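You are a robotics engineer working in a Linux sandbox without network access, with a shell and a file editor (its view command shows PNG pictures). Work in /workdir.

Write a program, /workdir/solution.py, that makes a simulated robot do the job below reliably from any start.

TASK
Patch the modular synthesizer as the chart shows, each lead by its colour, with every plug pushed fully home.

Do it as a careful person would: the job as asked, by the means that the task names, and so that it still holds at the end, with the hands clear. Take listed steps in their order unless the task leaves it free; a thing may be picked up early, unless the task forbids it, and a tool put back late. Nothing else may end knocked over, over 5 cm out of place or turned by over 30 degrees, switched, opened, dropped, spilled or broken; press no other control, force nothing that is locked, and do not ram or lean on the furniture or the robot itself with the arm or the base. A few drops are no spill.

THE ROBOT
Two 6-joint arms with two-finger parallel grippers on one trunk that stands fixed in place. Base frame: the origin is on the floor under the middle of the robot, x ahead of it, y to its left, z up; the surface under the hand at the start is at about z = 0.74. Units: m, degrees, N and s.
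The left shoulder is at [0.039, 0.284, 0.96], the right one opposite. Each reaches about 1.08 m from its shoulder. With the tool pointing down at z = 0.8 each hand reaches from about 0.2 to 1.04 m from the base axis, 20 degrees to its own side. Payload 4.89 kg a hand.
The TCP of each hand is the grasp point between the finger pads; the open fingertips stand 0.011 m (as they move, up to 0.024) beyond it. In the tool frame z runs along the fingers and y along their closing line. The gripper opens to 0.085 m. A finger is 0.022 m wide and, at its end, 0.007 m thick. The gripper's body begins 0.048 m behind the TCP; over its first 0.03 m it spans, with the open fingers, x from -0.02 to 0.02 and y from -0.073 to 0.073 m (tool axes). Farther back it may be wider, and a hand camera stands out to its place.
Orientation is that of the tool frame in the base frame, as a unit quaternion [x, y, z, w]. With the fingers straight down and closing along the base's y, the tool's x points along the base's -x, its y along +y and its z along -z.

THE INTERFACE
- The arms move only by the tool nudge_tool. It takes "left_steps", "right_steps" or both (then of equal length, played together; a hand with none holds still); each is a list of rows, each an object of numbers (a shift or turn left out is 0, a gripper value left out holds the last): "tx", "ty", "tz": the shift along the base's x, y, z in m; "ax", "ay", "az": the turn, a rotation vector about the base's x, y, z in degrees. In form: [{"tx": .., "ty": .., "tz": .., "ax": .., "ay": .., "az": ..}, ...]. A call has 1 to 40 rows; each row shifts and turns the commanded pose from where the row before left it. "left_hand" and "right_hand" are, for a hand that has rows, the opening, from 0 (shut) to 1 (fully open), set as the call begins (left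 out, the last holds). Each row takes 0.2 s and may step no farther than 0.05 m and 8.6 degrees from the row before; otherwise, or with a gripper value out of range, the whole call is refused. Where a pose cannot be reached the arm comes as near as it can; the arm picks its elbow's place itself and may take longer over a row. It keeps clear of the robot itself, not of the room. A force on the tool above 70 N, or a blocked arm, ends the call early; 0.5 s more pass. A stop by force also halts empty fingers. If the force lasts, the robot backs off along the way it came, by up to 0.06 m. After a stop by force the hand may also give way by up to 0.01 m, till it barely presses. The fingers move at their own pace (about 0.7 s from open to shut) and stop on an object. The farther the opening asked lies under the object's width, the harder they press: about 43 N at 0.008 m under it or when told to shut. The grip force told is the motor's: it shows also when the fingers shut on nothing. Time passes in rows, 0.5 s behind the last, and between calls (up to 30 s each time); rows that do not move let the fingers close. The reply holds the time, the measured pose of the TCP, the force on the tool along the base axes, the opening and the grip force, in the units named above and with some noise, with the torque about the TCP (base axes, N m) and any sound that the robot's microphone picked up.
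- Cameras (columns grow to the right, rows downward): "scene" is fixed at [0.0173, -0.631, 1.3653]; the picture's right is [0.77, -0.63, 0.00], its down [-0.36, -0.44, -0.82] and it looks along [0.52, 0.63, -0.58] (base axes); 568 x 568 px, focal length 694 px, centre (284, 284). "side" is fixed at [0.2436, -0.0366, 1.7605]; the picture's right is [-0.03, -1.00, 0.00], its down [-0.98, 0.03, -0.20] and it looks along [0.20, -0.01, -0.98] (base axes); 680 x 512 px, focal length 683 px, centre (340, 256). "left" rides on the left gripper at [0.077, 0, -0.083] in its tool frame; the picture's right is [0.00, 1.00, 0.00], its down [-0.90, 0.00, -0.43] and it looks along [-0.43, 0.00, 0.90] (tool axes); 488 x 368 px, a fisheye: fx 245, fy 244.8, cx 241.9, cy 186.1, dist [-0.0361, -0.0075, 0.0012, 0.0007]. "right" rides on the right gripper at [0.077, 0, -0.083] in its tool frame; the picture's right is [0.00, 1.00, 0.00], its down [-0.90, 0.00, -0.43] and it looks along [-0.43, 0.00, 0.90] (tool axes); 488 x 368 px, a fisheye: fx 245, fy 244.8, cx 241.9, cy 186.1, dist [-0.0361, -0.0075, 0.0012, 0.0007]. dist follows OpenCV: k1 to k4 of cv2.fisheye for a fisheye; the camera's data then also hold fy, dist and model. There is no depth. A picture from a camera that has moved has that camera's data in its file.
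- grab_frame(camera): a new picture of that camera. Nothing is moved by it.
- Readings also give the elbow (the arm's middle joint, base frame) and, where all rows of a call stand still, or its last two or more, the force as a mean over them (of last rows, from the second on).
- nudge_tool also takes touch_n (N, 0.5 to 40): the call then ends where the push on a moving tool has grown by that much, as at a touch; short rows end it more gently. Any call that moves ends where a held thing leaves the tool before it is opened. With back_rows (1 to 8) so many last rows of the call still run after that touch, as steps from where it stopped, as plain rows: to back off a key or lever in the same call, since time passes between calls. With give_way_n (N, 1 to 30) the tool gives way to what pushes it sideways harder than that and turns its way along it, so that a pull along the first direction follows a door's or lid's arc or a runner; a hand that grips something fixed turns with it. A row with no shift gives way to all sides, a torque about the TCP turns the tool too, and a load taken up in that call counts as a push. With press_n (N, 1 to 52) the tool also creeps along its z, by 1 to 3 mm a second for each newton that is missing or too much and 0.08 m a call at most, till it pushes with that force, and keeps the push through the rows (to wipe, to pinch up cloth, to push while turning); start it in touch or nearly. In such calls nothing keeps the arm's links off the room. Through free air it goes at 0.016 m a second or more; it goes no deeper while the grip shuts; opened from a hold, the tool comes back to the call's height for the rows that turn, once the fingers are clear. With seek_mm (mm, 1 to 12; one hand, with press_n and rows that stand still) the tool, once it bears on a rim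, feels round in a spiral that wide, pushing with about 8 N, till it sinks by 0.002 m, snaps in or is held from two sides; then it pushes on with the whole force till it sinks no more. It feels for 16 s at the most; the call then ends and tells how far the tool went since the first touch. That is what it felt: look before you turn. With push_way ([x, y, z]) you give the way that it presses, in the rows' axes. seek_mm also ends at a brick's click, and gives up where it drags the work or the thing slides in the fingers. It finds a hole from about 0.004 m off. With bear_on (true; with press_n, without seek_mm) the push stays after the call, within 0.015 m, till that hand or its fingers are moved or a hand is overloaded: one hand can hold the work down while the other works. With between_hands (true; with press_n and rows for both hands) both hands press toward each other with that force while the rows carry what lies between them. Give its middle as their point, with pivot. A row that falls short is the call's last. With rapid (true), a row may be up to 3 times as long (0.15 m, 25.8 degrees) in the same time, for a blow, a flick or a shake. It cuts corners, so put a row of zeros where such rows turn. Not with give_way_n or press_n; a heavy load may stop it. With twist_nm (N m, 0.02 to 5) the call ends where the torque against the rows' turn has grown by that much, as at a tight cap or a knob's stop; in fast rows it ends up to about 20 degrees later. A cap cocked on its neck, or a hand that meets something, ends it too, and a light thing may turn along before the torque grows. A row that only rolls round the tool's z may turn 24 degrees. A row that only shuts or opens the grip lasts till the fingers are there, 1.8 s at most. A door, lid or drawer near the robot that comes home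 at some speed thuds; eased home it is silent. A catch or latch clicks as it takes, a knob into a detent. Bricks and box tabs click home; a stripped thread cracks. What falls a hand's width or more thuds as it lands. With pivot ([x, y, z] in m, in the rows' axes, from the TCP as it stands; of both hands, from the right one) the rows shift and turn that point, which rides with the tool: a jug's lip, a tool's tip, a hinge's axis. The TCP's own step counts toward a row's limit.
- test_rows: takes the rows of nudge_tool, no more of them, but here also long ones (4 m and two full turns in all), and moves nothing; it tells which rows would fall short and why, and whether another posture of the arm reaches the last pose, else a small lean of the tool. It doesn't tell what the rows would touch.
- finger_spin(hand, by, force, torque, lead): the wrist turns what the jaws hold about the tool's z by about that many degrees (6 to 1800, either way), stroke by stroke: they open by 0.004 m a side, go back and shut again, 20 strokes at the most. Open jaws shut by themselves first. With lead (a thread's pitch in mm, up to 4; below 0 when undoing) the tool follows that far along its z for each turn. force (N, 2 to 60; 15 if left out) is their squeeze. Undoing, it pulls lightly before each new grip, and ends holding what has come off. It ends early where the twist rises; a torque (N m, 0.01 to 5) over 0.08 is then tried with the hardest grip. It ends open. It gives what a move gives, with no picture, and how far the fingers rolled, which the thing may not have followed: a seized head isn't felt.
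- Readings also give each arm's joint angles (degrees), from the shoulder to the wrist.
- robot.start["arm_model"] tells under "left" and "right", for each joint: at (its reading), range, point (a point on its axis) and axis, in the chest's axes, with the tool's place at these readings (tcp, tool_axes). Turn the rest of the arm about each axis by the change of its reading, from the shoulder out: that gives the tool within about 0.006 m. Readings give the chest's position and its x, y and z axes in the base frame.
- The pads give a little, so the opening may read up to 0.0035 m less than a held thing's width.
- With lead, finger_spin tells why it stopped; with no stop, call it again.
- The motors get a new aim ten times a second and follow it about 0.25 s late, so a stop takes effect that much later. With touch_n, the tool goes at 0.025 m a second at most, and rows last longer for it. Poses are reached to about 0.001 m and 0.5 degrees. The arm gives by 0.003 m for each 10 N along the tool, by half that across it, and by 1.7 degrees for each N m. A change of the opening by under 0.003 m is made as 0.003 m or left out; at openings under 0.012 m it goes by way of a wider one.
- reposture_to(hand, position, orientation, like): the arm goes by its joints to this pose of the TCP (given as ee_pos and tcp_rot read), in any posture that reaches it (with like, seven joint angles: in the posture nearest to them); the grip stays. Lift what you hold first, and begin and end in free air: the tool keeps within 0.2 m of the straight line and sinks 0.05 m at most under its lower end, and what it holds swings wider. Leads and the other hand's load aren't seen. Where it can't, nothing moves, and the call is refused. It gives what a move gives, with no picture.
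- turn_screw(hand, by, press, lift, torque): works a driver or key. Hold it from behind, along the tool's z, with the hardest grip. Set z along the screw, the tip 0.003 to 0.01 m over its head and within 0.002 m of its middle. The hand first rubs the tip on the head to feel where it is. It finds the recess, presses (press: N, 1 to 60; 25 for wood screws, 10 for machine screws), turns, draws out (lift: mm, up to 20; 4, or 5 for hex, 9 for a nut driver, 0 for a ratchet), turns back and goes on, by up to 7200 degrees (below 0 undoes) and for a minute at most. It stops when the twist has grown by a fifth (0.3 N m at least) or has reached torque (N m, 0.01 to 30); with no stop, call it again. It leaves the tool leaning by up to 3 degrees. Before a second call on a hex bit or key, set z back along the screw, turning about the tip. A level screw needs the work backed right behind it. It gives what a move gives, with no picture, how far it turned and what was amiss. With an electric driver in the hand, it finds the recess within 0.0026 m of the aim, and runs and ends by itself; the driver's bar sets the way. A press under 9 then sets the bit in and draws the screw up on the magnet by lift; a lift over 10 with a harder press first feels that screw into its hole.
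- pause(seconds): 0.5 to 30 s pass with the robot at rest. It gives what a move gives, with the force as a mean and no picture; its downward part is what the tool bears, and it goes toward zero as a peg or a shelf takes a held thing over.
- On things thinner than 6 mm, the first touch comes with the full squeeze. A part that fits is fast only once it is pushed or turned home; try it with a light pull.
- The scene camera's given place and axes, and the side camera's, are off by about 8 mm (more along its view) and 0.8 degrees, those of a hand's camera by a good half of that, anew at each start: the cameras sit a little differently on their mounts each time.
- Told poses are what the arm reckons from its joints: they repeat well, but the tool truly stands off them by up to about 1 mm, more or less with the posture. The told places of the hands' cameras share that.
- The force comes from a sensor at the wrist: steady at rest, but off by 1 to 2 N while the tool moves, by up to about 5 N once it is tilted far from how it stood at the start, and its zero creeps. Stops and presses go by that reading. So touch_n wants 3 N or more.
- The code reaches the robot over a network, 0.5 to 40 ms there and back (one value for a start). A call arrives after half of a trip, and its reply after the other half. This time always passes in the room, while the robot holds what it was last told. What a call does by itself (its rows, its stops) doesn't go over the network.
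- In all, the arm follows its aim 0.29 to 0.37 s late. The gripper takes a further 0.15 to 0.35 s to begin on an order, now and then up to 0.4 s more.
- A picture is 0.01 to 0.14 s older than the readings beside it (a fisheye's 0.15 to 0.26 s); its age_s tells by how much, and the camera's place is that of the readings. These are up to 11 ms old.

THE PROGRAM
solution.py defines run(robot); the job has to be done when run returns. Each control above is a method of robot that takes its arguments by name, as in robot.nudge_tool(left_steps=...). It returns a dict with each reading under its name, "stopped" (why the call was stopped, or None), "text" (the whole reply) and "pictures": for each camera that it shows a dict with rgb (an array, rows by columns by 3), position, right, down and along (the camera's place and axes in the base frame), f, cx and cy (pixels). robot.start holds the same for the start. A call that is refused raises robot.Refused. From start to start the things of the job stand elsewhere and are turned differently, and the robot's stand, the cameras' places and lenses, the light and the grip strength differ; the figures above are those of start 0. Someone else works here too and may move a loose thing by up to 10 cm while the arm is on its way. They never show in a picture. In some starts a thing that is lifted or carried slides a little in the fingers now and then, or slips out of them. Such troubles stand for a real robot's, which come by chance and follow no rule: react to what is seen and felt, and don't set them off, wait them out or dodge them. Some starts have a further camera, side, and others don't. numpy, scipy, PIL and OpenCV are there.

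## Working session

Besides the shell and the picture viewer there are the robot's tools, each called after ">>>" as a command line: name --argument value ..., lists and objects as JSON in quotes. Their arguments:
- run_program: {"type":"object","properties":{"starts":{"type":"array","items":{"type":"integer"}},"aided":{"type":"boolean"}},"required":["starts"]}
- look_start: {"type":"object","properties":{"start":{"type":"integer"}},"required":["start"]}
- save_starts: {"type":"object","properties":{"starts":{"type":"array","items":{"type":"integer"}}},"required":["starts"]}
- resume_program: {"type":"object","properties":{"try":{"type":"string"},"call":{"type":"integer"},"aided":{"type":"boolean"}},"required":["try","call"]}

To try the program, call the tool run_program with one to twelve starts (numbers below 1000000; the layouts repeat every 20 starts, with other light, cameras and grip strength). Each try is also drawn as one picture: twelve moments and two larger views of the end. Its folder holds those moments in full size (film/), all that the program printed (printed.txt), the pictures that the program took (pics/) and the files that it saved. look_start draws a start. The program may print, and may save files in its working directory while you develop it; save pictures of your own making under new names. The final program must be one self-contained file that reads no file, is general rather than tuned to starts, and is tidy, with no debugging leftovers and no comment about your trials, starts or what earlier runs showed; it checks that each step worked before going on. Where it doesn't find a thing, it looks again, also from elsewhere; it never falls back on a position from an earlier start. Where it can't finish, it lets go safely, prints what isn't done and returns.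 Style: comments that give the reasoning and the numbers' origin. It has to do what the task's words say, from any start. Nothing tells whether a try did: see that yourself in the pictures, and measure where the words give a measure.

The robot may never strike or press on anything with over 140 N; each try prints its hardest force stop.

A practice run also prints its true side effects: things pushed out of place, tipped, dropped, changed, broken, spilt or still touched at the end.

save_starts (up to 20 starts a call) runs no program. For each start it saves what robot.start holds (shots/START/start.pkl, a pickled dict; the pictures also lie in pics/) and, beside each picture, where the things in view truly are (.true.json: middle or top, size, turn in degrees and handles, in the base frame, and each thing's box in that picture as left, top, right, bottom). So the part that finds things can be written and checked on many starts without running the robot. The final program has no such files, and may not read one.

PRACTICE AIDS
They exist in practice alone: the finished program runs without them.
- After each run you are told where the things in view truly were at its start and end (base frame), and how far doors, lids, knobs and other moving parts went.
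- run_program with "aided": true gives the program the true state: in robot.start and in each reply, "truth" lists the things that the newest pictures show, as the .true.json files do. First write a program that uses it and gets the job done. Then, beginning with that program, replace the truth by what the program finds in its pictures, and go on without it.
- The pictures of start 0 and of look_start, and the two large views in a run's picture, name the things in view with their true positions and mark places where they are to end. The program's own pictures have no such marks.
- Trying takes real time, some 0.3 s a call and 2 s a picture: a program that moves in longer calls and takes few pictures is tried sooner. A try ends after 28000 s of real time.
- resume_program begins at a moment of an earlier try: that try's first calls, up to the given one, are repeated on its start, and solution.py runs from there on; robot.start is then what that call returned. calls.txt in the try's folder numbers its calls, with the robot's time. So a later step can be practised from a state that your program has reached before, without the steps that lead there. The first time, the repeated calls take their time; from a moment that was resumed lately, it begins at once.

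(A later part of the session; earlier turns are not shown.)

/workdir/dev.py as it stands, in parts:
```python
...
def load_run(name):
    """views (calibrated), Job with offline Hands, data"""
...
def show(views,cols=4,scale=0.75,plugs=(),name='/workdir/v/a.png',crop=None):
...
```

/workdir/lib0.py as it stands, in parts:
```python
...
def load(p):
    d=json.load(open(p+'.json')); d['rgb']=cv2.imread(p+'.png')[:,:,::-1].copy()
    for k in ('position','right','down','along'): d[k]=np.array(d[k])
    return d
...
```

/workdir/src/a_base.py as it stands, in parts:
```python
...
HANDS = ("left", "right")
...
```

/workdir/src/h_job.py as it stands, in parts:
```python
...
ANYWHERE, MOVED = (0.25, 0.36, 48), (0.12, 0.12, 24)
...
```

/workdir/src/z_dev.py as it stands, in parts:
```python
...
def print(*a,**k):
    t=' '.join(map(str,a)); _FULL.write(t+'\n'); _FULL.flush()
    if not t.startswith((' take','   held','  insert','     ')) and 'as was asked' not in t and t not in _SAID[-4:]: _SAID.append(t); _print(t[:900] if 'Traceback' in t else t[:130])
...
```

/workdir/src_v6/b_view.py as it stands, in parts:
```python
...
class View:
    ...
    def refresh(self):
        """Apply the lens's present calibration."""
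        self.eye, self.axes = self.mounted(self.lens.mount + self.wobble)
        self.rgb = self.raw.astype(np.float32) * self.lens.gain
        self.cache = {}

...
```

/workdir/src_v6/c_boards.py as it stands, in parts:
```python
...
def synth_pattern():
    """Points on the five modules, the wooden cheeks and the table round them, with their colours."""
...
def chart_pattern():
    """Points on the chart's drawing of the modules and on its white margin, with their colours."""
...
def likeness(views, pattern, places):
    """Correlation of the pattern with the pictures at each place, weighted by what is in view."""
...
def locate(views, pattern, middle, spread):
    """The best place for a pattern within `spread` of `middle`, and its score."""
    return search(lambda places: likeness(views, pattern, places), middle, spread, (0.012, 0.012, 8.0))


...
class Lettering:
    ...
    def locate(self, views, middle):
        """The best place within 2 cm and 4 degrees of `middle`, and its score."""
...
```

>>> run_program --starts '[120,241,362,483,605,726,848,970]' --aided true

```text
start 120: the program ran to its end; ended at 1291 s after 815 calls; force stops 0; side effects: none; picture: runs/039_start120/film.png
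truly, at the start (base frame, m): yellow lead middle [0.35, 0.212, 0.743]; yellow plug middle [0.251, 0.189, 0.746], turned -66.0 degrees; yellow plug middle [0.268, 0.153, 0.746], turned -66.0 degrees; green lead middle [0.513, -0.376, 0.743]; green plug middle [0.438, -0.306, 0.746], turned -122.0 degrees; green plug middle [0.417, -0.34, 0.746], turned -122.0 degrees; red lead middle [0.537, 0.312, 0.743]; red plug middle [0.435, 0.32, 0.746], turned -83.0 degrees; red plug middle [0.44, 0.28, 0.746], turned -83.0 degrees; blue lead middle [0.409, -0.173, 0.743]; blue plug middle [0.312, -0.142, 0.746], turned -96.0 degrees; blue plug middle [0.308, -0.182, 0.746], turned -96.0 degrees; orange lead middle [0.223, -0.15, 0.743]; orange plug middle [0.277, -0.064, 0.746], turned 159.0 degrees; orange plug middle [0.24, -0.05, 0.746], turned 159.0 degrees; orange block middle [0.525, -0.51, 0.785], turned -80.0 degrees
truly, at the end (base frame, m): yellow lead middle [0.47, 0.048, 0.891]; yellow plug middle [0.448, 0.019, 0.803], turned 67.0 degrees; yellow plug middle [0.435, 0.074, 0.803], turned -99.0 degrees; green lead middle [0.426, 0.022, 0.827]; green plug middle [0.461, -0.036, 0.803], turned 25.0 degrees; green plug middle [0.474, 0.083, 0.803], turned -162.0 degrees; red lead middle [0.541, -0.019, 0.877]; red plug middle [0.513, -0.081, 0.803], turned 59.0 degrees; red plug middle [0.487, 0.028, 0.803], turned -96.0 degrees; blue lead middle [0.558, -0.061, 0.869]; blue plug middle [0.5, -0.026, 0.802], turned -39.0 degrees; blue plug middle [0.526, -0.135, 0.803], turned -66.0 degrees; orange lead middle [0.475, -0.117, 0.899]; orange plug middle [0.487, -0.144, 0.803], turned -1.0 degrees; orange plug middle [0.474, -0.09, 0.803], turned 136.0 degrees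; orange block middle [0.365, -0.51, 0.785], turned -96.0 degrees
   CAUGHT c230 [ 0.33 -0.18  0.78] [ 0.1  0.3 -0.6]
   ASIDE [ 0.18 -0.17  0.09] [ 0.4   0.93 -3.82]
Done: every lead is patched as the chart shows and was seen to be home.
synth moved [2. 0. 0.]
plug z 0.802 0.803
seated 10 pecks 10 takes 12
calls 815 cpu 126

start 241: the program ran to its end; ended at 1218 s after 774 calls; force stops 0; side effects: none; picture: runs/039_start241/film.png
truly, at the start (base frame, m): yellow lead middle [0.378, 0.285, 0.743]; yellow plug middle [0.278, 0.27, 0.746], turned -70.0 degrees; yellow plug middle [0.291, 0.233, 0.746], turned -70.0 degrees; green lead middle [0.348, -0.086, 0.743]; green plug middle [0.249, -0.109, 0.746], turned -66.0 degrees; green plug middle [0.265, -0.146, 0.746], turned -66.0 degrees; red lead middle [0.517, 0.339, 0.743]; red plug middle [0.424, 0.38, 0.746], turned -103.0 degrees; red plug middle [0.415, 0.341, 0.746], turned -103.0 degrees; blue lead middle [0.413, -0.241, 0.743]; blue plug middle [0.342, -0.168, 0.746], turned -124.0 degrees; blue plug middle [0.32, -0.201, 0.746], turned -124.0 degrees; orange lead middle [0.331, 0.023, 0.743]; orange plug middle [0.313, 0.123, 0.746], turned -159.0 degrees; orange plug middle [0.276, 0.109, 0.746], turned -159.0 degrees; patch chart middle [0.704, -0.041, 0.873], turned -85.0 degrees
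truly, at the end (base frame, m): yellow lead middle [0.464, 0.16, 0.881]; yellow plug middle [0.426, 0.129, 0.803], turned 66.0 degrees; yellow plug middle [0.419, 0.184, 0.803], turned -90.0 degrees; green lead middle [0.499, 0.121, 0.83]; green plug middle [0.459, 0.189, 0.802], turned -149.0 degrees; green plug middle [0.433, 0.073, 0.803], turned -67.0 degrees; red lead middle [0.523, 0.088, 0.824]; red plug middle [0.466, 0.134, 0.802], turned -102.0 degrees; red plug middle [0.479, 0.023, 0.803], turned -2.0 degrees; blue lead middle [0.5, 0.027, 0.891]; blue plug middle [0.486, -0.033, 0.803], turned -62.0 degrees; blue plug middle [0.473, 0.078, 0.803], turned 120.0 degrees; orange lead middle [0.446, -0.014, 0.896]; orange plug middle [0.447, -0.038, 0.803], turned 44.0 degrees; orange plug middle [0.44, 0.018, 0.803], turned -106.0 degrees; oil bottle middle [0.38, 0.47, 0.783], turned -75.0 degrees
Done: every lead is patched as the chart shows and was seen to be home.
plug z 0.802 0.803
seated 10 pecks 11 takes 10
calls 774 cpu 124

start 362: the program ran to its end; ended at 3153 s after 1998 calls; force stops 0; side effects: ms case was pushed out of place; picture: runs/039_start362/film.png
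truly, at the start (base frame, m): yellow lead middle [0.529, 0.167, 0.743]; yellow plug middle [0.429, 0.149, 0.746], turned -68.0 degrees; yellow plug middle [0.443, 0.112, 0.746], turned -68.0 degrees; green lead middle [0.446, -0.352, 0.743]; green plug middle [0.349, -0.382, 0.746], turned -61.0 degrees; green plug middle [0.368, -0.417, 0.746], turned -61.0 degrees; red lead middle [0.398, 0.195, 0.743]; red plug middle [0.303, 0.157, 0.746], turned -57.0 degrees; red plug middle [0.325, 0.123, 0.746], turned -57.0 degrees; blue lead middle [0.565, -0.351, 0.743]; blue plug middle [0.479, -0.297, 0.746], turned -110.0 degrees; blue plug middle [0.465, -0.334, 0.746], turned -110.0 degrees; orange lead middle [0.369, -0.165, 0.743]; orange plug middle [0.39, -0.066, 0.746], turned 179.0 degrees; orange plug middle [0.35, -0.065, 0.746], turned 179.0 degrees; teal block middle [0.495, -0.48, 0.77], turned -102.0 degrees
truly, at the end (base frame, m): yellow lead middle [0.497, -0.304, 0.873]; yellow plug middle [0.477, -0.253, 0.803], turned -30.0 degrees; yellow plug middle [0.533, -0.258, 0.803], turned 155.0 degrees; green lead middle [0.484, -0.235, 0.828]; green plug middle [0.421, -0.248, 0.803], turned -88.0 degrees; green plug middle [0.53, -0.297, 0.802], turned 71.0 degrees; red lead middle [0.413, -0.332, 0.875]; red plug middle [0.362, -0.283, 0.803], turned -23.0 degrees; red plug middle [0.474, -0.293, 0.803], turned 154.0 degrees; blue lead middle [0.385, -0.038, 0.748]; blue plug middle [0.392, 0.004, 0.746], turned 116.0 degrees; blue plug middle [0.388, -0.04, 0.757], turned 117.0 degrees; orange lead middle [0.387, -0.096, 0.759]; orange plug middle [0.361, -0.016, 0.746], turned 151.0 degrees; orange plug middle [0.392, -0.043, 0.746], turned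 117.0 degrees; orange block middle [0.415, -0.56, 0.785], turned -96.0 degrees
orange lead: the right hand missed the orange plug
   [call 494 ['heard: pop']]
   MOVED v94 [-146.   -43.6  -57.8]
orange lead: found no orange plug to take
   MOVED v107 [ 14.6 -21.1  -7.5]
orange lead: the right hand missed the orange plug
   [call 678 ['heard: pop, thud']]
orange lead: lost sight of the synthesizer
   MOVED v163 [  10.5 -139.4  -49.9]
orange lead: found no orange plug to take
   PROUD green inf v208
   PROUD blue inf v208
   PROUD red inf v208
   [call 1072 ['heard: pop']]
   [call 1173 ['heard: pop']]
blue lead: no room for both hands over the panel
   [call 1227 ['heard: thud, thud']]
blue lead: found no blue plug to take
blue lead: no free way to the blue plug
   [call 1441 stopped: row 2 (left hand): the held thing left the tool]
   [call 1441 ['heard: thud']]
blue lead: the plug slipped out of the left hand
blue lead: saw no blue plug hanging
   [call 1615 ['heard: pop']]
Not done: these leads are not in: orange, blue.
synth moved [-121. -205.  245.]
plug z 0.746 0.803
seated 6 pecks 12 takes 18
calls 1998 cpu 408

start 483: the program ran to its end; ended at 1317 s after 829 calls; force stops 0; side effects: none; picture: runs/039_start483/film.png
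truly, at the start (base frame, m): yellow lead middle [0.496, 0.279, 0.743]; yellow plug middle [0.399, 0.307, 0.746], turned -95.0 degrees; yellow plug middle [0.395, 0.267, 0.746], turned -95.0 degrees; green lead middle [0.524, -0.266, 0.743]; green plug middle [0.426, -0.239, 0.746], turned -94.0 degrees; green plug middle [0.423, -0.279, 0.746], turned -94.0 degrees; red lead middle [0.362, 0.22, 0.743]; red plug middle [0.26, 0.225, 0.746], turned -81.0 degrees; red plug middle [0.266, 0.185, 0.746], turned -81.0 degrees; blue lead middle [0.368, -0.13, 0.743]; blue plug middle [0.269, -0.106, 0.746], turned -92.0 degrees; blue plug middle [0.268, -0.146, 0.746], turned -92.0 degrees; orange lead middle [0.333, 0.011, 0.743]; orange plug middle [0.349, 0.112, 0.746], turned -177.0 degrees; orange plug middle [0.309, 0.11, 0.746], turned -177.0 degrees; polish bottle middle [0.545, 0.425, 0.795], turned -75.0 degrees
truly, at the end (base frame, m): yellow lead middle [0.455, 0.108, 0.86]; yellow plug middle [0.4, 0.138, 0.802], turned -96.0 degrees; yellow plug middle [0.399, 0.082, 0.802], turned -47.0 degrees; green lead middle [0.434, 0.091, 0.878]; green plug middle [0.398, 0.026, 0.803], turned -68.0 degrees; green plug middle [0.44, 0.137, 0.803], turned 169.0 degrees; red lead middle [0.464, 0.021, 0.889]; red plug middle [0.437, -0.031, 0.803], turned 29.0 degrees; red plug middle [0.439, 0.081, 0.803], turned -113.0 degrees; blue lead middle [0.466, -0.022, 0.885]; blue plug middle [0.438, 0.025, 0.803], turned 36.0 degrees; blue plug middle [0.435, -0.087, 0.803], turned -67.0 degrees; orange lead middle [0.406, -0.064, 0.894]; orange plug middle [0.395, -0.086, 0.803], turned -7.0 degrees; orange plug middle [0.397, -0.03, 0.803], turned -113.0 degrees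; orange block middle [0.365, -0.46, 0.785], turned -96.0 degrees
   CAUGHT c232 [ 0.28 -0.15  0.79] [0.1 0.4 0.1]
   ASIDE [-0.   -0.18  0.09] [-0.42 -0.54 -0.77]
yellow lead: the right hand missed the yellow plug
Done: every lead is patched as the chart shows and was seen to be home.
plug z 0.802 0.803
seated 10 pecks 11 takes 11
calls 829 cpu 136

start 605: the program ran to its end; ended at 1274 s after 789 calls; force stops 0; side effects: none; picture: runs/039_start605/film.png
truly, at the start (base frame, m): yellow lead middle [0.37, 0.261, 0.744]; yellow plug middle [0.271, 0.24, 0.746], turned -68.0 degrees; yellow plug middle [0.285, 0.203, 0.746], turned -67.0 degrees; green lead middle [0.497, -0.238, 0.743]; green plug middle [0.398, -0.262, 0.746], turned -65.0 degrees; green plug middle [0.415, -0.298, 0.746], turned -65.0 degrees; red lead middle [0.399, 0.32, 0.744]; red plug middle [0.299, 0.347, 0.746], turned -95.0 degrees; red plug middle [0.3, 0.309, 0.746], turned -94.0 degrees; blue lead middle [0.531, -0.163, 0.743]; blue plug middle [0.431, -0.149, 0.746], turned -87.0 degrees; blue plug middle [0.433, -0.188, 0.746], turned -87.0 degrees; orange lead middle [0.289, 0.03, 0.743]; orange plug middle [0.304, 0.131, 0.746], turned -178.0 degrees; orange plug middle [0.264, 0.129, 0.746], turned -178.0 degrees; orange block middle [0.525, -0.46, 0.785], turned -80.0 degrees
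truly, at the end (base frame, m): yellow lead middle [0.469, 0.116, 0.861]; yellow plug middle [0.415, 0.089, 0.802], turned -122.0 degrees; yellow plug middle [0.419, 0.145, 0.803], turned 76.0 degrees; green lead middle [0.488, 0.07, 0.849]; green plug middle [0.459, 0.142, 0.802], turned -150.0 degrees; green plug middle [0.412, 0.033, 0.803], turned -72.0 degrees; red lead middle [0.506, 0.019, 0.846]; red plug middle [0.448, -0.025, 0.803], turned 60.0 degrees; red plug middle [0.455, 0.086, 0.803], turned -126.0 degrees; blue lead middle [0.501, -0.02, 0.843]; blue plug middle [0.452, 0.031, 0.803], turned -160.0 degrees; blue plug middle [0.444, -0.081, 0.803], turned 4.0 degrees; orange lead middle [0.416, -0.058, 0.894]; orange plug middle [0.404, -0.079, 0.802], turned -9.0 degrees; orange plug middle [0.408, -0.023, 0.803], turned -116.0 degrees; orange block middle [0.365, -0.46, 0.785], turned -96.0 degrees
Done: every lead is patched as the chart shows and was seen to be home.
plug z 0.802 0.803
seated 10 pecks 10 takes 11
calls 789 cpu 123

start 726: the program ran to its end; ended at 2295 s after 1600 calls; force stops 0; side effects: ms green lead a on the floor; ms green lead b on the floor; picture: runs/039_start726/film.png
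truly, at the start (base frame, m): yellow lead middle [0.476, 0.23, 0.743]; yellow plug middle [0.378, 0.258, 0.746], turned -95.0 degrees; yellow plug middle [0.375, 0.218, 0.746], turned -95.0 degrees; green lead middle [0.435, -0.161, 0.746]; green plug middle [0.361, -0.088, 0.746], turned -111.0 degrees; green plug middle [0.347, -0.125, 0.746], turned -110.0 degrees; red lead middle [0.599, 0.317, 0.743]; red plug middle [0.523, 0.385, 0.746], turned -120.0 degrees; red plug middle [0.503, 0.351, 0.746], turned -120.0 degrees; blue lead middle [0.525, -0.099, 0.743]; blue plug middle [0.426, -0.121, 0.746], turned -66.0 degrees; blue plug middle [0.442, -0.158, 0.746], turned -66.0 degrees; orange lead middle [0.37, 0.051, 0.743]; orange plug middle [0.425, 0.136, 0.746], turned 158.0 degrees; orange plug middle [0.388, 0.151, 0.746], turned 158.0 degrees; teal block middle [0.545, -0.33, 0.77], turned -102.0 degrees
truly, at the end (base frame, m): yellow lead middle [0.565, 0.127, 0.855]; yellow plug middle [0.51, 0.168, 0.802], turned -113.0 degrees; yellow plug middle [0.51, 0.112, 0.802], turned -41.0 degrees; green lead middle [0.441, -0.189, 0.004]; red lead middle [0.602, 0.058, 0.829]; red plug middle [0.55, 0.112, 0.802], turned -106.0 degrees; red plug middle [0.548, 0.0, 0.802], turned -19.0 degrees; blue lead middle [0.577, 0.007, 0.884]; blue plug middle [0.548, -0.056, 0.802], turned -64.0 degrees; blue plug middle [0.549, 0.056, 0.803], turned 136.0 degrees; orange lead middle [0.505, -0.03, 0.895]; orange plug middle [0.508, -0.056, 0.802], turned 7.0 degrees; orange plug middle [0.508, 0.0, 0.803], turned -115.0 degrees; oil bottle middle [0.48, 0.47, 0.783], turned -75.0 degrees; orange block middle [0.465, -0.41, 0.785], turned -96.0 degrees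; cleaner bottle middle [0.56, 0.47, 0.789], turned -75.0 degrees
blue lead: found no blue plug to take
   CAUGHT c474 [ 0.44 -0.11  0.79] [ 4.5  0.8 -2.2]
   [call 477 ['heard: thud, thud']]
   ASIDE [-0.   -0.09  0.09] [-0.49  0.17 -0.09]
green lead: found no green plug to take
   CAUGHT c1248 [0.4  0.26 0.79] [ 1.4  0.1 -0.7]
   ASIDE [0.   0.24 0.09] [-0.27  0.24  0.43]
Not done: these leads are not in: green.
plug z 0.006 0.803
seated 8 pecks 9 takes 9
calls 1600 cpu 358

start 848: the program ran to its end; ended at 1327 s after 818 calls; force stops 0; side effects: none; picture: runs/039_start848/film.png
truly, at the start (base frame, m): yellow lead middle [0.524, 0.229, 0.743]; yellow plug middle [0.433, 0.273, 0.746], turned -105.0 degrees; yellow plug middle [0.423, 0.235, 0.746], turned -105.0 degrees; green lead middle [0.533, -0.268, 0.743]; green plug middle [0.44, -0.227, 0.746], turned -102.0 degrees; green plug middle [0.431, -0.267, 0.746], turned -102.0 degrees; red lead middle [0.445, 0.337, 0.743]; red plug middle [0.35, 0.376, 0.746], turned -101.0 degrees; red plug middle [0.343, 0.337, 0.746], turned -101.0 degrees; blue lead middle [0.49, -0.119, 0.743]; blue plug middle [0.396, -0.08, 0.746], turned -101.0 degrees; blue plug middle [0.388, -0.119, 0.746], turned -101.0 degrees; orange lead middle [0.308, -0.079, 0.742]; orange plug middle [0.373, -0.001, 0.746], turned 151.0 degrees; orange plug middle [0.338, 0.018, 0.746], turned 151.0 degrees; polish bottle middle [0.645, 0.475, 0.795], turned -75.0 degrees
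truly, at the end (base frame, m): yellow lead middle [0.598, 0.122, 0.866]; yellow plug middle [0.548, 0.163, 0.803], turned -105.0 degrees; yellow plug middle [0.548, 0.107, 0.803], turned -71.0 degrees; green lead middle [0.534, 0.111, 0.821]; green plug middle [0.547, 0.05, 0.803], turned 7.0 degrees; green plug middle [0.588, 0.162, 0.802], turned 152.0 degrees; red lead middle [0.642, 0.046, 0.847]; red plug middle [0.586, -0.006, 0.803], turned 31.0 degrees; red plug middle [0.587, 0.106, 0.802], turned -112.0 degrees; blue lead middle [0.64, -0.013, 0.842]; blue plug middle [0.587, 0.05, 0.802], turned 165.0 degrees; blue plug middle [0.585, -0.062, 0.803], turned -67.0 degrees; orange lead middle [0.603, -0.035, 0.844]; orange plug middle [0.546, -0.005, 0.803], turned -101.0 degrees; orange plug middle [0.545, -0.061, 0.803], turned -56.0 degrees; oil bottle middle [0.48, 0.47, 0.783], turned -75.0 degrees
Done: every lead is patched as the chart shows and was seen to be home.
synth moved [1. 0. 0.]
plug z 0.802 0.803
seated 10 pecks 12 takes 11
calls 818 cpu 134

start 970: the program ran to its end; ended at 137 s after 112 calls; force stops 0; side effects: none; picture: runs/039_start970/film.png
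truly, at the start (base frame, m): yellow lead middle [0.564, 0.173, 0.743]; yellow plug middle [0.468, 0.141, 0.746], turned -60.0 degrees; yellow plug middle [0.488, 0.106, 0.746], turned -60.0 degrees; green lead middle [0.534, -0.36, 0.743]; green plug middle [0.432, -0.359, 0.746], turned -79.0 degrees; green plug middle [0.439, -0.398, 0.746], turned -79.0 degrees; red lead middle [0.47, 0.166, 0.743]; red plug middle [0.391, 0.174, 0.746], turned -116.0 degrees; red plug middle [0.374, 0.138, 0.746], turned -116.0 degrees; blue lead middle [0.419, -0.269, 0.743]; blue plug middle [0.316, -0.264, 0.746], turned -63.0 degrees; blue plug middle [0.334, -0.3, 0.746], turned -63.0 degrees; orange lead middle [0.431, -0.143, 0.743]; orange plug middle [0.388, -0.051, 0.746], turned -144.0 degrees; orange plug middle [0.356, -0.075, 0.746], turned -144.0 degrees; polish bottle middle [0.595, 0.325, 0.795], turned -75.0 degrees
truly, at the end (base frame, m): yellow lead middle [0.564, 0.173, 0.743]; yellow plug middle [0.468, 0.141, 0.746], turned -60.0 degrees; yellow plug middle [0.488, 0.106, 0.746], turned -60.0 degrees; green lead middle [0.534, -0.36, 0.743]; green plug middle [0.432, -0.359, 0.746], turned -79.0 degrees; green plug middle [0.439, -0.398, 0.746], turned -79.0 degrees; red lead middle [0.47, 0.166, 0.743]; red plug middle [0.391, 0.174, 0.746], turned -116.0 degrees; red plug middle [0.374, 0.138, 0.746], turned -116.0 degrees; blue lead middle [0.419, -0.269, 0.743]; blue plug middle [0.316, -0.264, 0.746], turned -63.0 degrees; blue plug middle [0.334, -0.3, 0.746], turned -63.0 degrees; orange lead middle [0.431, -0.143, 0.743]; orange plug middle [0.388, -0.051, 0.746], turned -144.0 degrees; orange plug middle [0.356, -0.075, 0.746], turned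 -144.0 degrees; orange block middle [0.415, -0.56, 0.785], turned -96.0 degrees
did not find the synthesizer and the chart
Not done: no lead is patched, since the synthesizer or the chart could not be made out.
plug z 0.746 0.746
seated 0 pecks 0 takes 0
calls 112 cpu 24
```

```bash
cd /workdir; grep -n "" runs/039_start362/log.txt | cut -c1-150 | sed -n 20,40p; echo; grep -n "" runs/039_start726/log.txt | cut -c1-150 | sed -n 8,28p; cat runs/039_start970/log.txt | cut -c1-150
```

```text
20: take c349 v69 green right [ 0.342 -0.384  0.746] 0.99 err [-0.1 -0.2  0. ] tilt 90/90 cost -0.90 slant 45 skew 0
21:     up c375 [ 0.37 -0.37  1.16] [-0.6  0.2  0.2]
22: take c391 v73 green left [0.422 0.012 0.94 ] 0.95 err [ 0.3 -0.5  1.6] tilt 7/3 cost -1.26 slant 45 skew 0
23:   held v74 r [ 7.8  0.1 33.6] slant 50 lat 0 s 1.23 err [-0.5 -0.5 -0.1] tilt 5/4
24:   held v74 l [13.3  0.1 28.3] slant 50 lat -0 s 1.05 err [-1.5  0.5  1. ] tilt 5/5
25:  insert c404 right (2, 'front') yaw 40
26:     13.3 mm True
27:   held v78 l [12.6  0.1 30.1] slant 48 lat 0 s 0.87 err [ 0.3  0.3 -0.2] tilt 2/1
28:  insert c431 left (0, 'rear') yaw 0
29:     13.6 mm True
30: take c483 v91 orange right [ 0.39  -0.056  0.746] 0.99 err [-0.5 -0.7  0. ] tilt 90/90 cost -0.90 slant 45 skew 0
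31:   [call 487 stopped: row 9 (right hand): touch as was asked]
32:orange lead: the right hand missed the orange plug
33:   [call 494 ['heard: pop']]
34:   MOVED v94 [-146.   -43.6  -57.8]
35:orange lead: found no orange plug to take
36:   MOVED v107 [ 14.6 -21.1  -7.5]
37:orange lead: found no orange plug to take
38: take c638 v128 orange right [ 0.357 -0.047  0.746] 0.99 err [-0.8 -0.8  0. ] tilt 90/90 cost 0.98 slant 115 skew 20
39:   [call 642 stopped: row 10 (right hand): touch as was asked]
40:orange lead: the right hand missed the orange plug

8:   held v35 r [10.7 -0.8 30. ] slant 47 lat -0 s 1.01 err [-0.2 -0.9 -0.3] tilt 0/1
9:  insert c168 right (3, 'rear') yaw 19
10:     13.5 mm True
11:blue lead: found no blue plug to take
12:blue lead: found no blue plug to take
13:blue lead: found no blue plug to take
14:blue lead: found no blue plug to take
15:blue lead: found no blue plug to take
16:blue lead: found no blue plug to take
17:blue lead: found no blue plug to take
18: take c466 v114 blue right [ 0.416 -0.125  0.746] 0.99 err [0.1 0.  0. ] tilt 90/91 cost 0.58 slant 70 skew 20
19:   CAUGHT c474 [ 0.44 -0.11  0.79] [ 4.5  0.8 -2.2]
20:   [call 477 ['heard: thud, thud']]
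21:   ASIDE [-0.   -0.09  0.09] [-0.49  0.17 -0.09]
22:     up c494 [ 0.43 -0.2   1.16] [-0.3 -0.7  0.4]
23: take c506 v117 blue left [0.447 0.014 0.936] 0.93 err [1.4 0.5 1.4] tilt 5/3 cost -1.26 slant 45 skew 0
24: take c530 v120 blue right [ 0.407 -0.01   0.964] 0.95 err [1.2 0.3 2.2] tilt 26/26 cost -1.26 slant 45 skew 0
25:   held v121 l [12.  -0.4 31.6] slant 46 lat 1 s 1.19 err [ 0.2 -0.6 -0.2] tilt 1/3
26:   held v121 r [15.5 -0.7 27.5] slant 51 lat -0 s 1.59 err [ 1.5 -2.8 -0.6] tilt 6/0
27:  insert c544 left (2, 'rear') yaw -21
28:     13.5 mm True
did not find the synthesizer and the chart
did not find the synthesizer and the chart
did not find the synthesizer and the chart
did not find the synthesizer and the chart
did not find the synthesizer and the chart
did not find the synthesizer and the chart
Not done: no lead is patched, since the synthesizer or the chart could not be made out.
plug z 0.746 0.746
seated 0 pecks 0 takes 0
calls 112 cpu 24
```

```bash
cd /workdir && cat > t12.py <<'EOF'
exec(open('dev.py').read())
V,job=load_run('039_start970')
views=V[0:6]; show(views,3,0.8)
for hand in HANDS: print(hand,[v for v in views if v.hand==hand][0].lens.gain)
for k in range(0,len(V),6):
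    vs=V[k+2:k+6]
    print(locate(vs,synth_pattern(),(0.55,0,0),ANYWHERE),locate(vs,chart_pattern(),(0.7,0,0),ANYWHERE),locate(vs,chart_pattern(),(0.7,0,0),(0.2,0.36,40)))
print([t for v in views for t in v.truth if 'chart' in t['name'] or 'synth' in t['name']][:3])
EOF
python3 t12.py
```

```text
left [0.0079 0.0083 0.0098]
right [0.0081 0.0086 0.0101]
(array([ 0.5305, -0.1125, -1.    ]), 0.48090675473213196) (array([  0.6775,   0.0675, -11.    ]), 0.5405110120773315) (array([  0.6775,   0.0675, -11.    ]), 0.5405110120773315)
(array([ 0.5365, -0.1125, -2.    ]), 0.49159106612205505) (array([  0.6805,   0.0675, -10.    ]), 0.5727786421775818) (array([  0.6805,   0.0675, -10.    ]), 0.5727786421775818)
(array([ 0.5275, -0.099 , -1.    ]), 0.4459008276462555) (array([  0.676,   0.063, -10.   ]), 0.5338960886001587) (array([  0.676,   0.063, -10.   ]), 0.5338960886001587)
(array([ 0.5335, -0.1005,  0.    ]), 0.4742687940597534) (array([  0.6775,   0.066 , -10.    ]), 0.5510838627815247) (array([  0.6775,   0.066 , -10.    ]), 0.5510838627815247)
(array([ 0.5365, -0.114 , -2.    ]), 0.49022963643074036) (array([  0.6805,   0.0675, -10.    ]), 0.5730725526809692) (array([  0.6805,   0.0675, -10.    ]), 0.5730725526809692)
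(array([ 0.529, -0.099, -1.   ]), 0.446127712726593) (array([  0.676 ,   0.0645, -10.    ]), 0.5322387218475342) (array([  0.676 ,   0.0645, -10.    ]), 0.5322387218475342)
[{'name': 'modular synthesizer', 'centre': [0.535, -0.106, 0.772], 'size': [0.3, 0.134, 0.064], 'yaw': -92.0, 'tilt': 0, 'foot_top_z': [0.74, 0.805]}, {'name': 'modular synthesizer', 'centre': [0.535, -0.106, 0.772], 'size': [0.3, 0.134, 0.064], 'yaw': -92.0, 'tilt': 0, 'foot_top_z': [0.74, 0.805]}]
```

View /workdir/v/a.png

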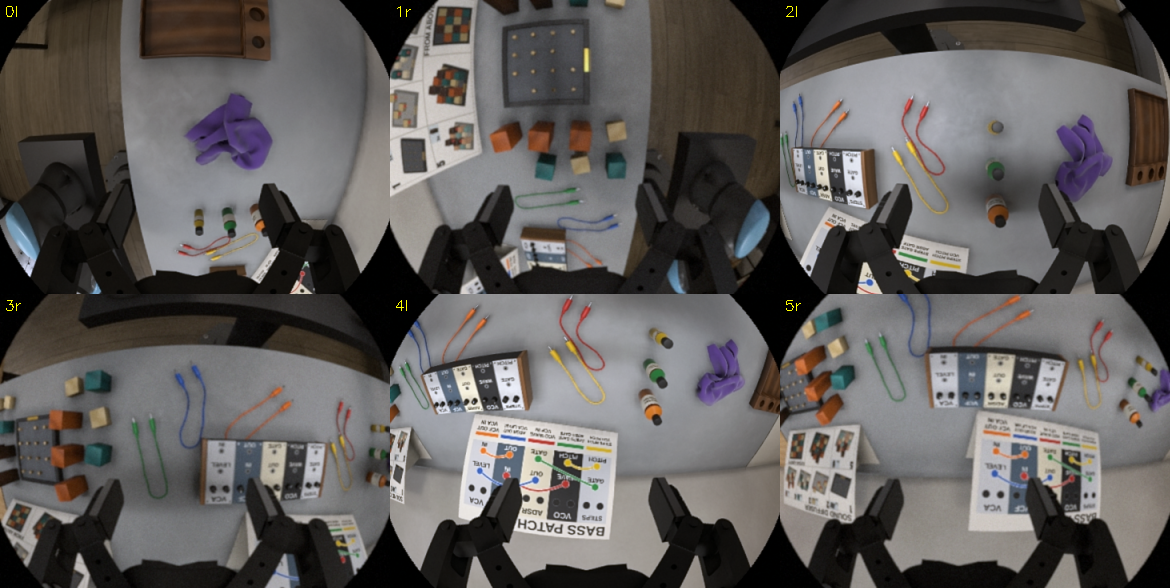

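```bash
cd /workdir && cat > t12.py <<'EOF'
exec(open('dev.py').read())
def one(run):
    V,job=load_run(run); vs=V[2:6]
    for v in vs: v.lens.mount=np.zeros(6)
    for v in vs: v.refresh()
    a,b=locate(vs,synth_pattern(),(0.55,0,0),ANYWHERE),locate(vs,chart_pattern(),(0.7,0,0),ANYWHERE)
    out=[]
    for pat,(pl,sc),mid in ((synth_pattern(),a,(0.55,0,0)),(chart_pattern(),b,(0.7,0,0))):
        g=np.stack(np.meshgrid(mid[0]+np.arange(-.25,.25,.012),np.arange(-.36,.36,.012),np.arange(-48,49,8.)),-1).reshape(-1,3)
        g=g[np.linalg.norm(g[:,:2]-pl[:2],axis=1)>0.07]
        out.append('%.2f/%.2f'%(sc,likeness(vs,pat,g).max()))
    return run+' '+' '.join(out)+' '+str((a[0]-pickle.load(open(f'runs/{run}/views.pkl','rb'))['synth']).round(3))
import multiprocessing as mp
for l in mp.Pool(2).map(one,sorted(os.path.basename(r) for r in glob.glob('runs/03[5679]_*'))): print(l)
EOF
python3 t12.py
```

```text
035_start0 0.60/0.32 0.73/0.29 [-0.005 -0.003  0.876]
035_start1 0.73/0.32 0.66/0.28 [-0.005 -0.007 -0.266]
035_start12 0.86/0.48 0.81/0.46 [ 0.035 -0.072 13.051]
035_start18 0.85/0.43 0.80/0.33 [  0.028  -0.042 -12.294]
035_start2 0.85/0.48 0.74/0.31 [-0.007 -0.002 -0.448]
035_start5 0.86/0.42 0.83/0.41 [-0.005 -0.002  0.013]
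036_start11 0.81/0.38 0.75/0.32 [-0.006  0.002  0.567]
036_start12 0.86/0.49 0.81/0.46 [-0.001 -0.004 -0.135]
036_start15 0.71/0.36 0.70/0.36 [-0.003 -0.005  0.176]
036_start18 0.85/0.43 0.81/0.33 [-0.002  0.004 -0.823]
036_start7 0.62/0.33 0.72/0.30 [-0.011 -0.001 -0.234]
036_start9 0.81/0.34 0.76/0.37 [ 0.001 -0.006 -0.288]
037_start16 0.84/0.42 0.80/0.38 [-0.002  0.005 -0.496]
037_start17 0.80/0.36 0.81/0.32 [ 0.002 -0.     0.048]
037_start19 0.73/0.31 0.69/0.32 [ 0.019 -0.006 -9.056]
037_start24 0.76/0.38 0.78/0.33 [-0.006  0.003 -0.51 ]
037_start31 0.74/0.31 0.75/0.31 [-0.002 -0.003 -0.379]
037_start38 0.84/0.46 0.77/0.31 [-0.005  0.003 -0.033]
039_start120 0.83/0.37 0.81/0.35 [ 0.004  0.001 -1.267]
039_start241 0.84/0.41 0.80/0.34 [-0.002 -0.001 -1.887]
039_start362 0.82/0.40 0.80/0.37 [  0.121   0.203 114.127]
039_start483 0.86/0.46 0.84/0.42 [ 0.007 -0.001 -0.553]
039_start605 0.81/0.42 0.78/0.29 [ 0.007 -0.008 -0.081]
039_start726 0.83/0.42 0.80/0.37 [-0.002  0.001  0.783]
039_start848 0.77/0.40 0.78/0.38 [-0.004  0.001 -0.983]
039_start970 0.48/0.27 0.54/0.31 [ 0.002 -0.013  0.   ]
```

```bash
cd /workdir; ls; wc -l src/*.py; cat build.sh
```

```text
build.sh
dev.py
e1.py
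e2.py
e3.py
e4.py
e5.py
e6.py
e7.py
explib.py
held.pkl
heldE.npy
lay.py
lg.py
lib0.py
log.txt
mont.py
pics
resume.py
runs
shots
solution.py
src
src_v1
src_v2
src_v3
src_v4
src_v5
src_v6
st.py
start0
sy.py
t1.py
t10.py
t11.py
t12.py
t13.py
t13a.py
t14.py
t15.py
t2.py
t3.py
t4.py
t5.py
t6.py
t7.py
t8.py
t9.py
tr.py
v
x1.py
x2.py
x3.py
   182 src/a_base.py
   114 src/b_view.py
   213 src/c_boards.py
   171 src/d_plugs.py
    32 src/dev_hands.py
    98 src/e_room.py
   228 src/f_hands.py
   147 src/g_grasps.py
   575 src/h_job.py
    18 src/x_exp.py
   105 src/z_dev.py
  1883 total
#!/bin/sh
# build.sh [dev]: concatenate src into solution.py
cd /workdir
cat src/[a-h]_*.py > solution.py
[ "$1" = dev ] && cat src/z_dev.py >> solution.py
python3 -c "import ast;ast.parse(open('solution.py').read())" && wc -l solution.py
```

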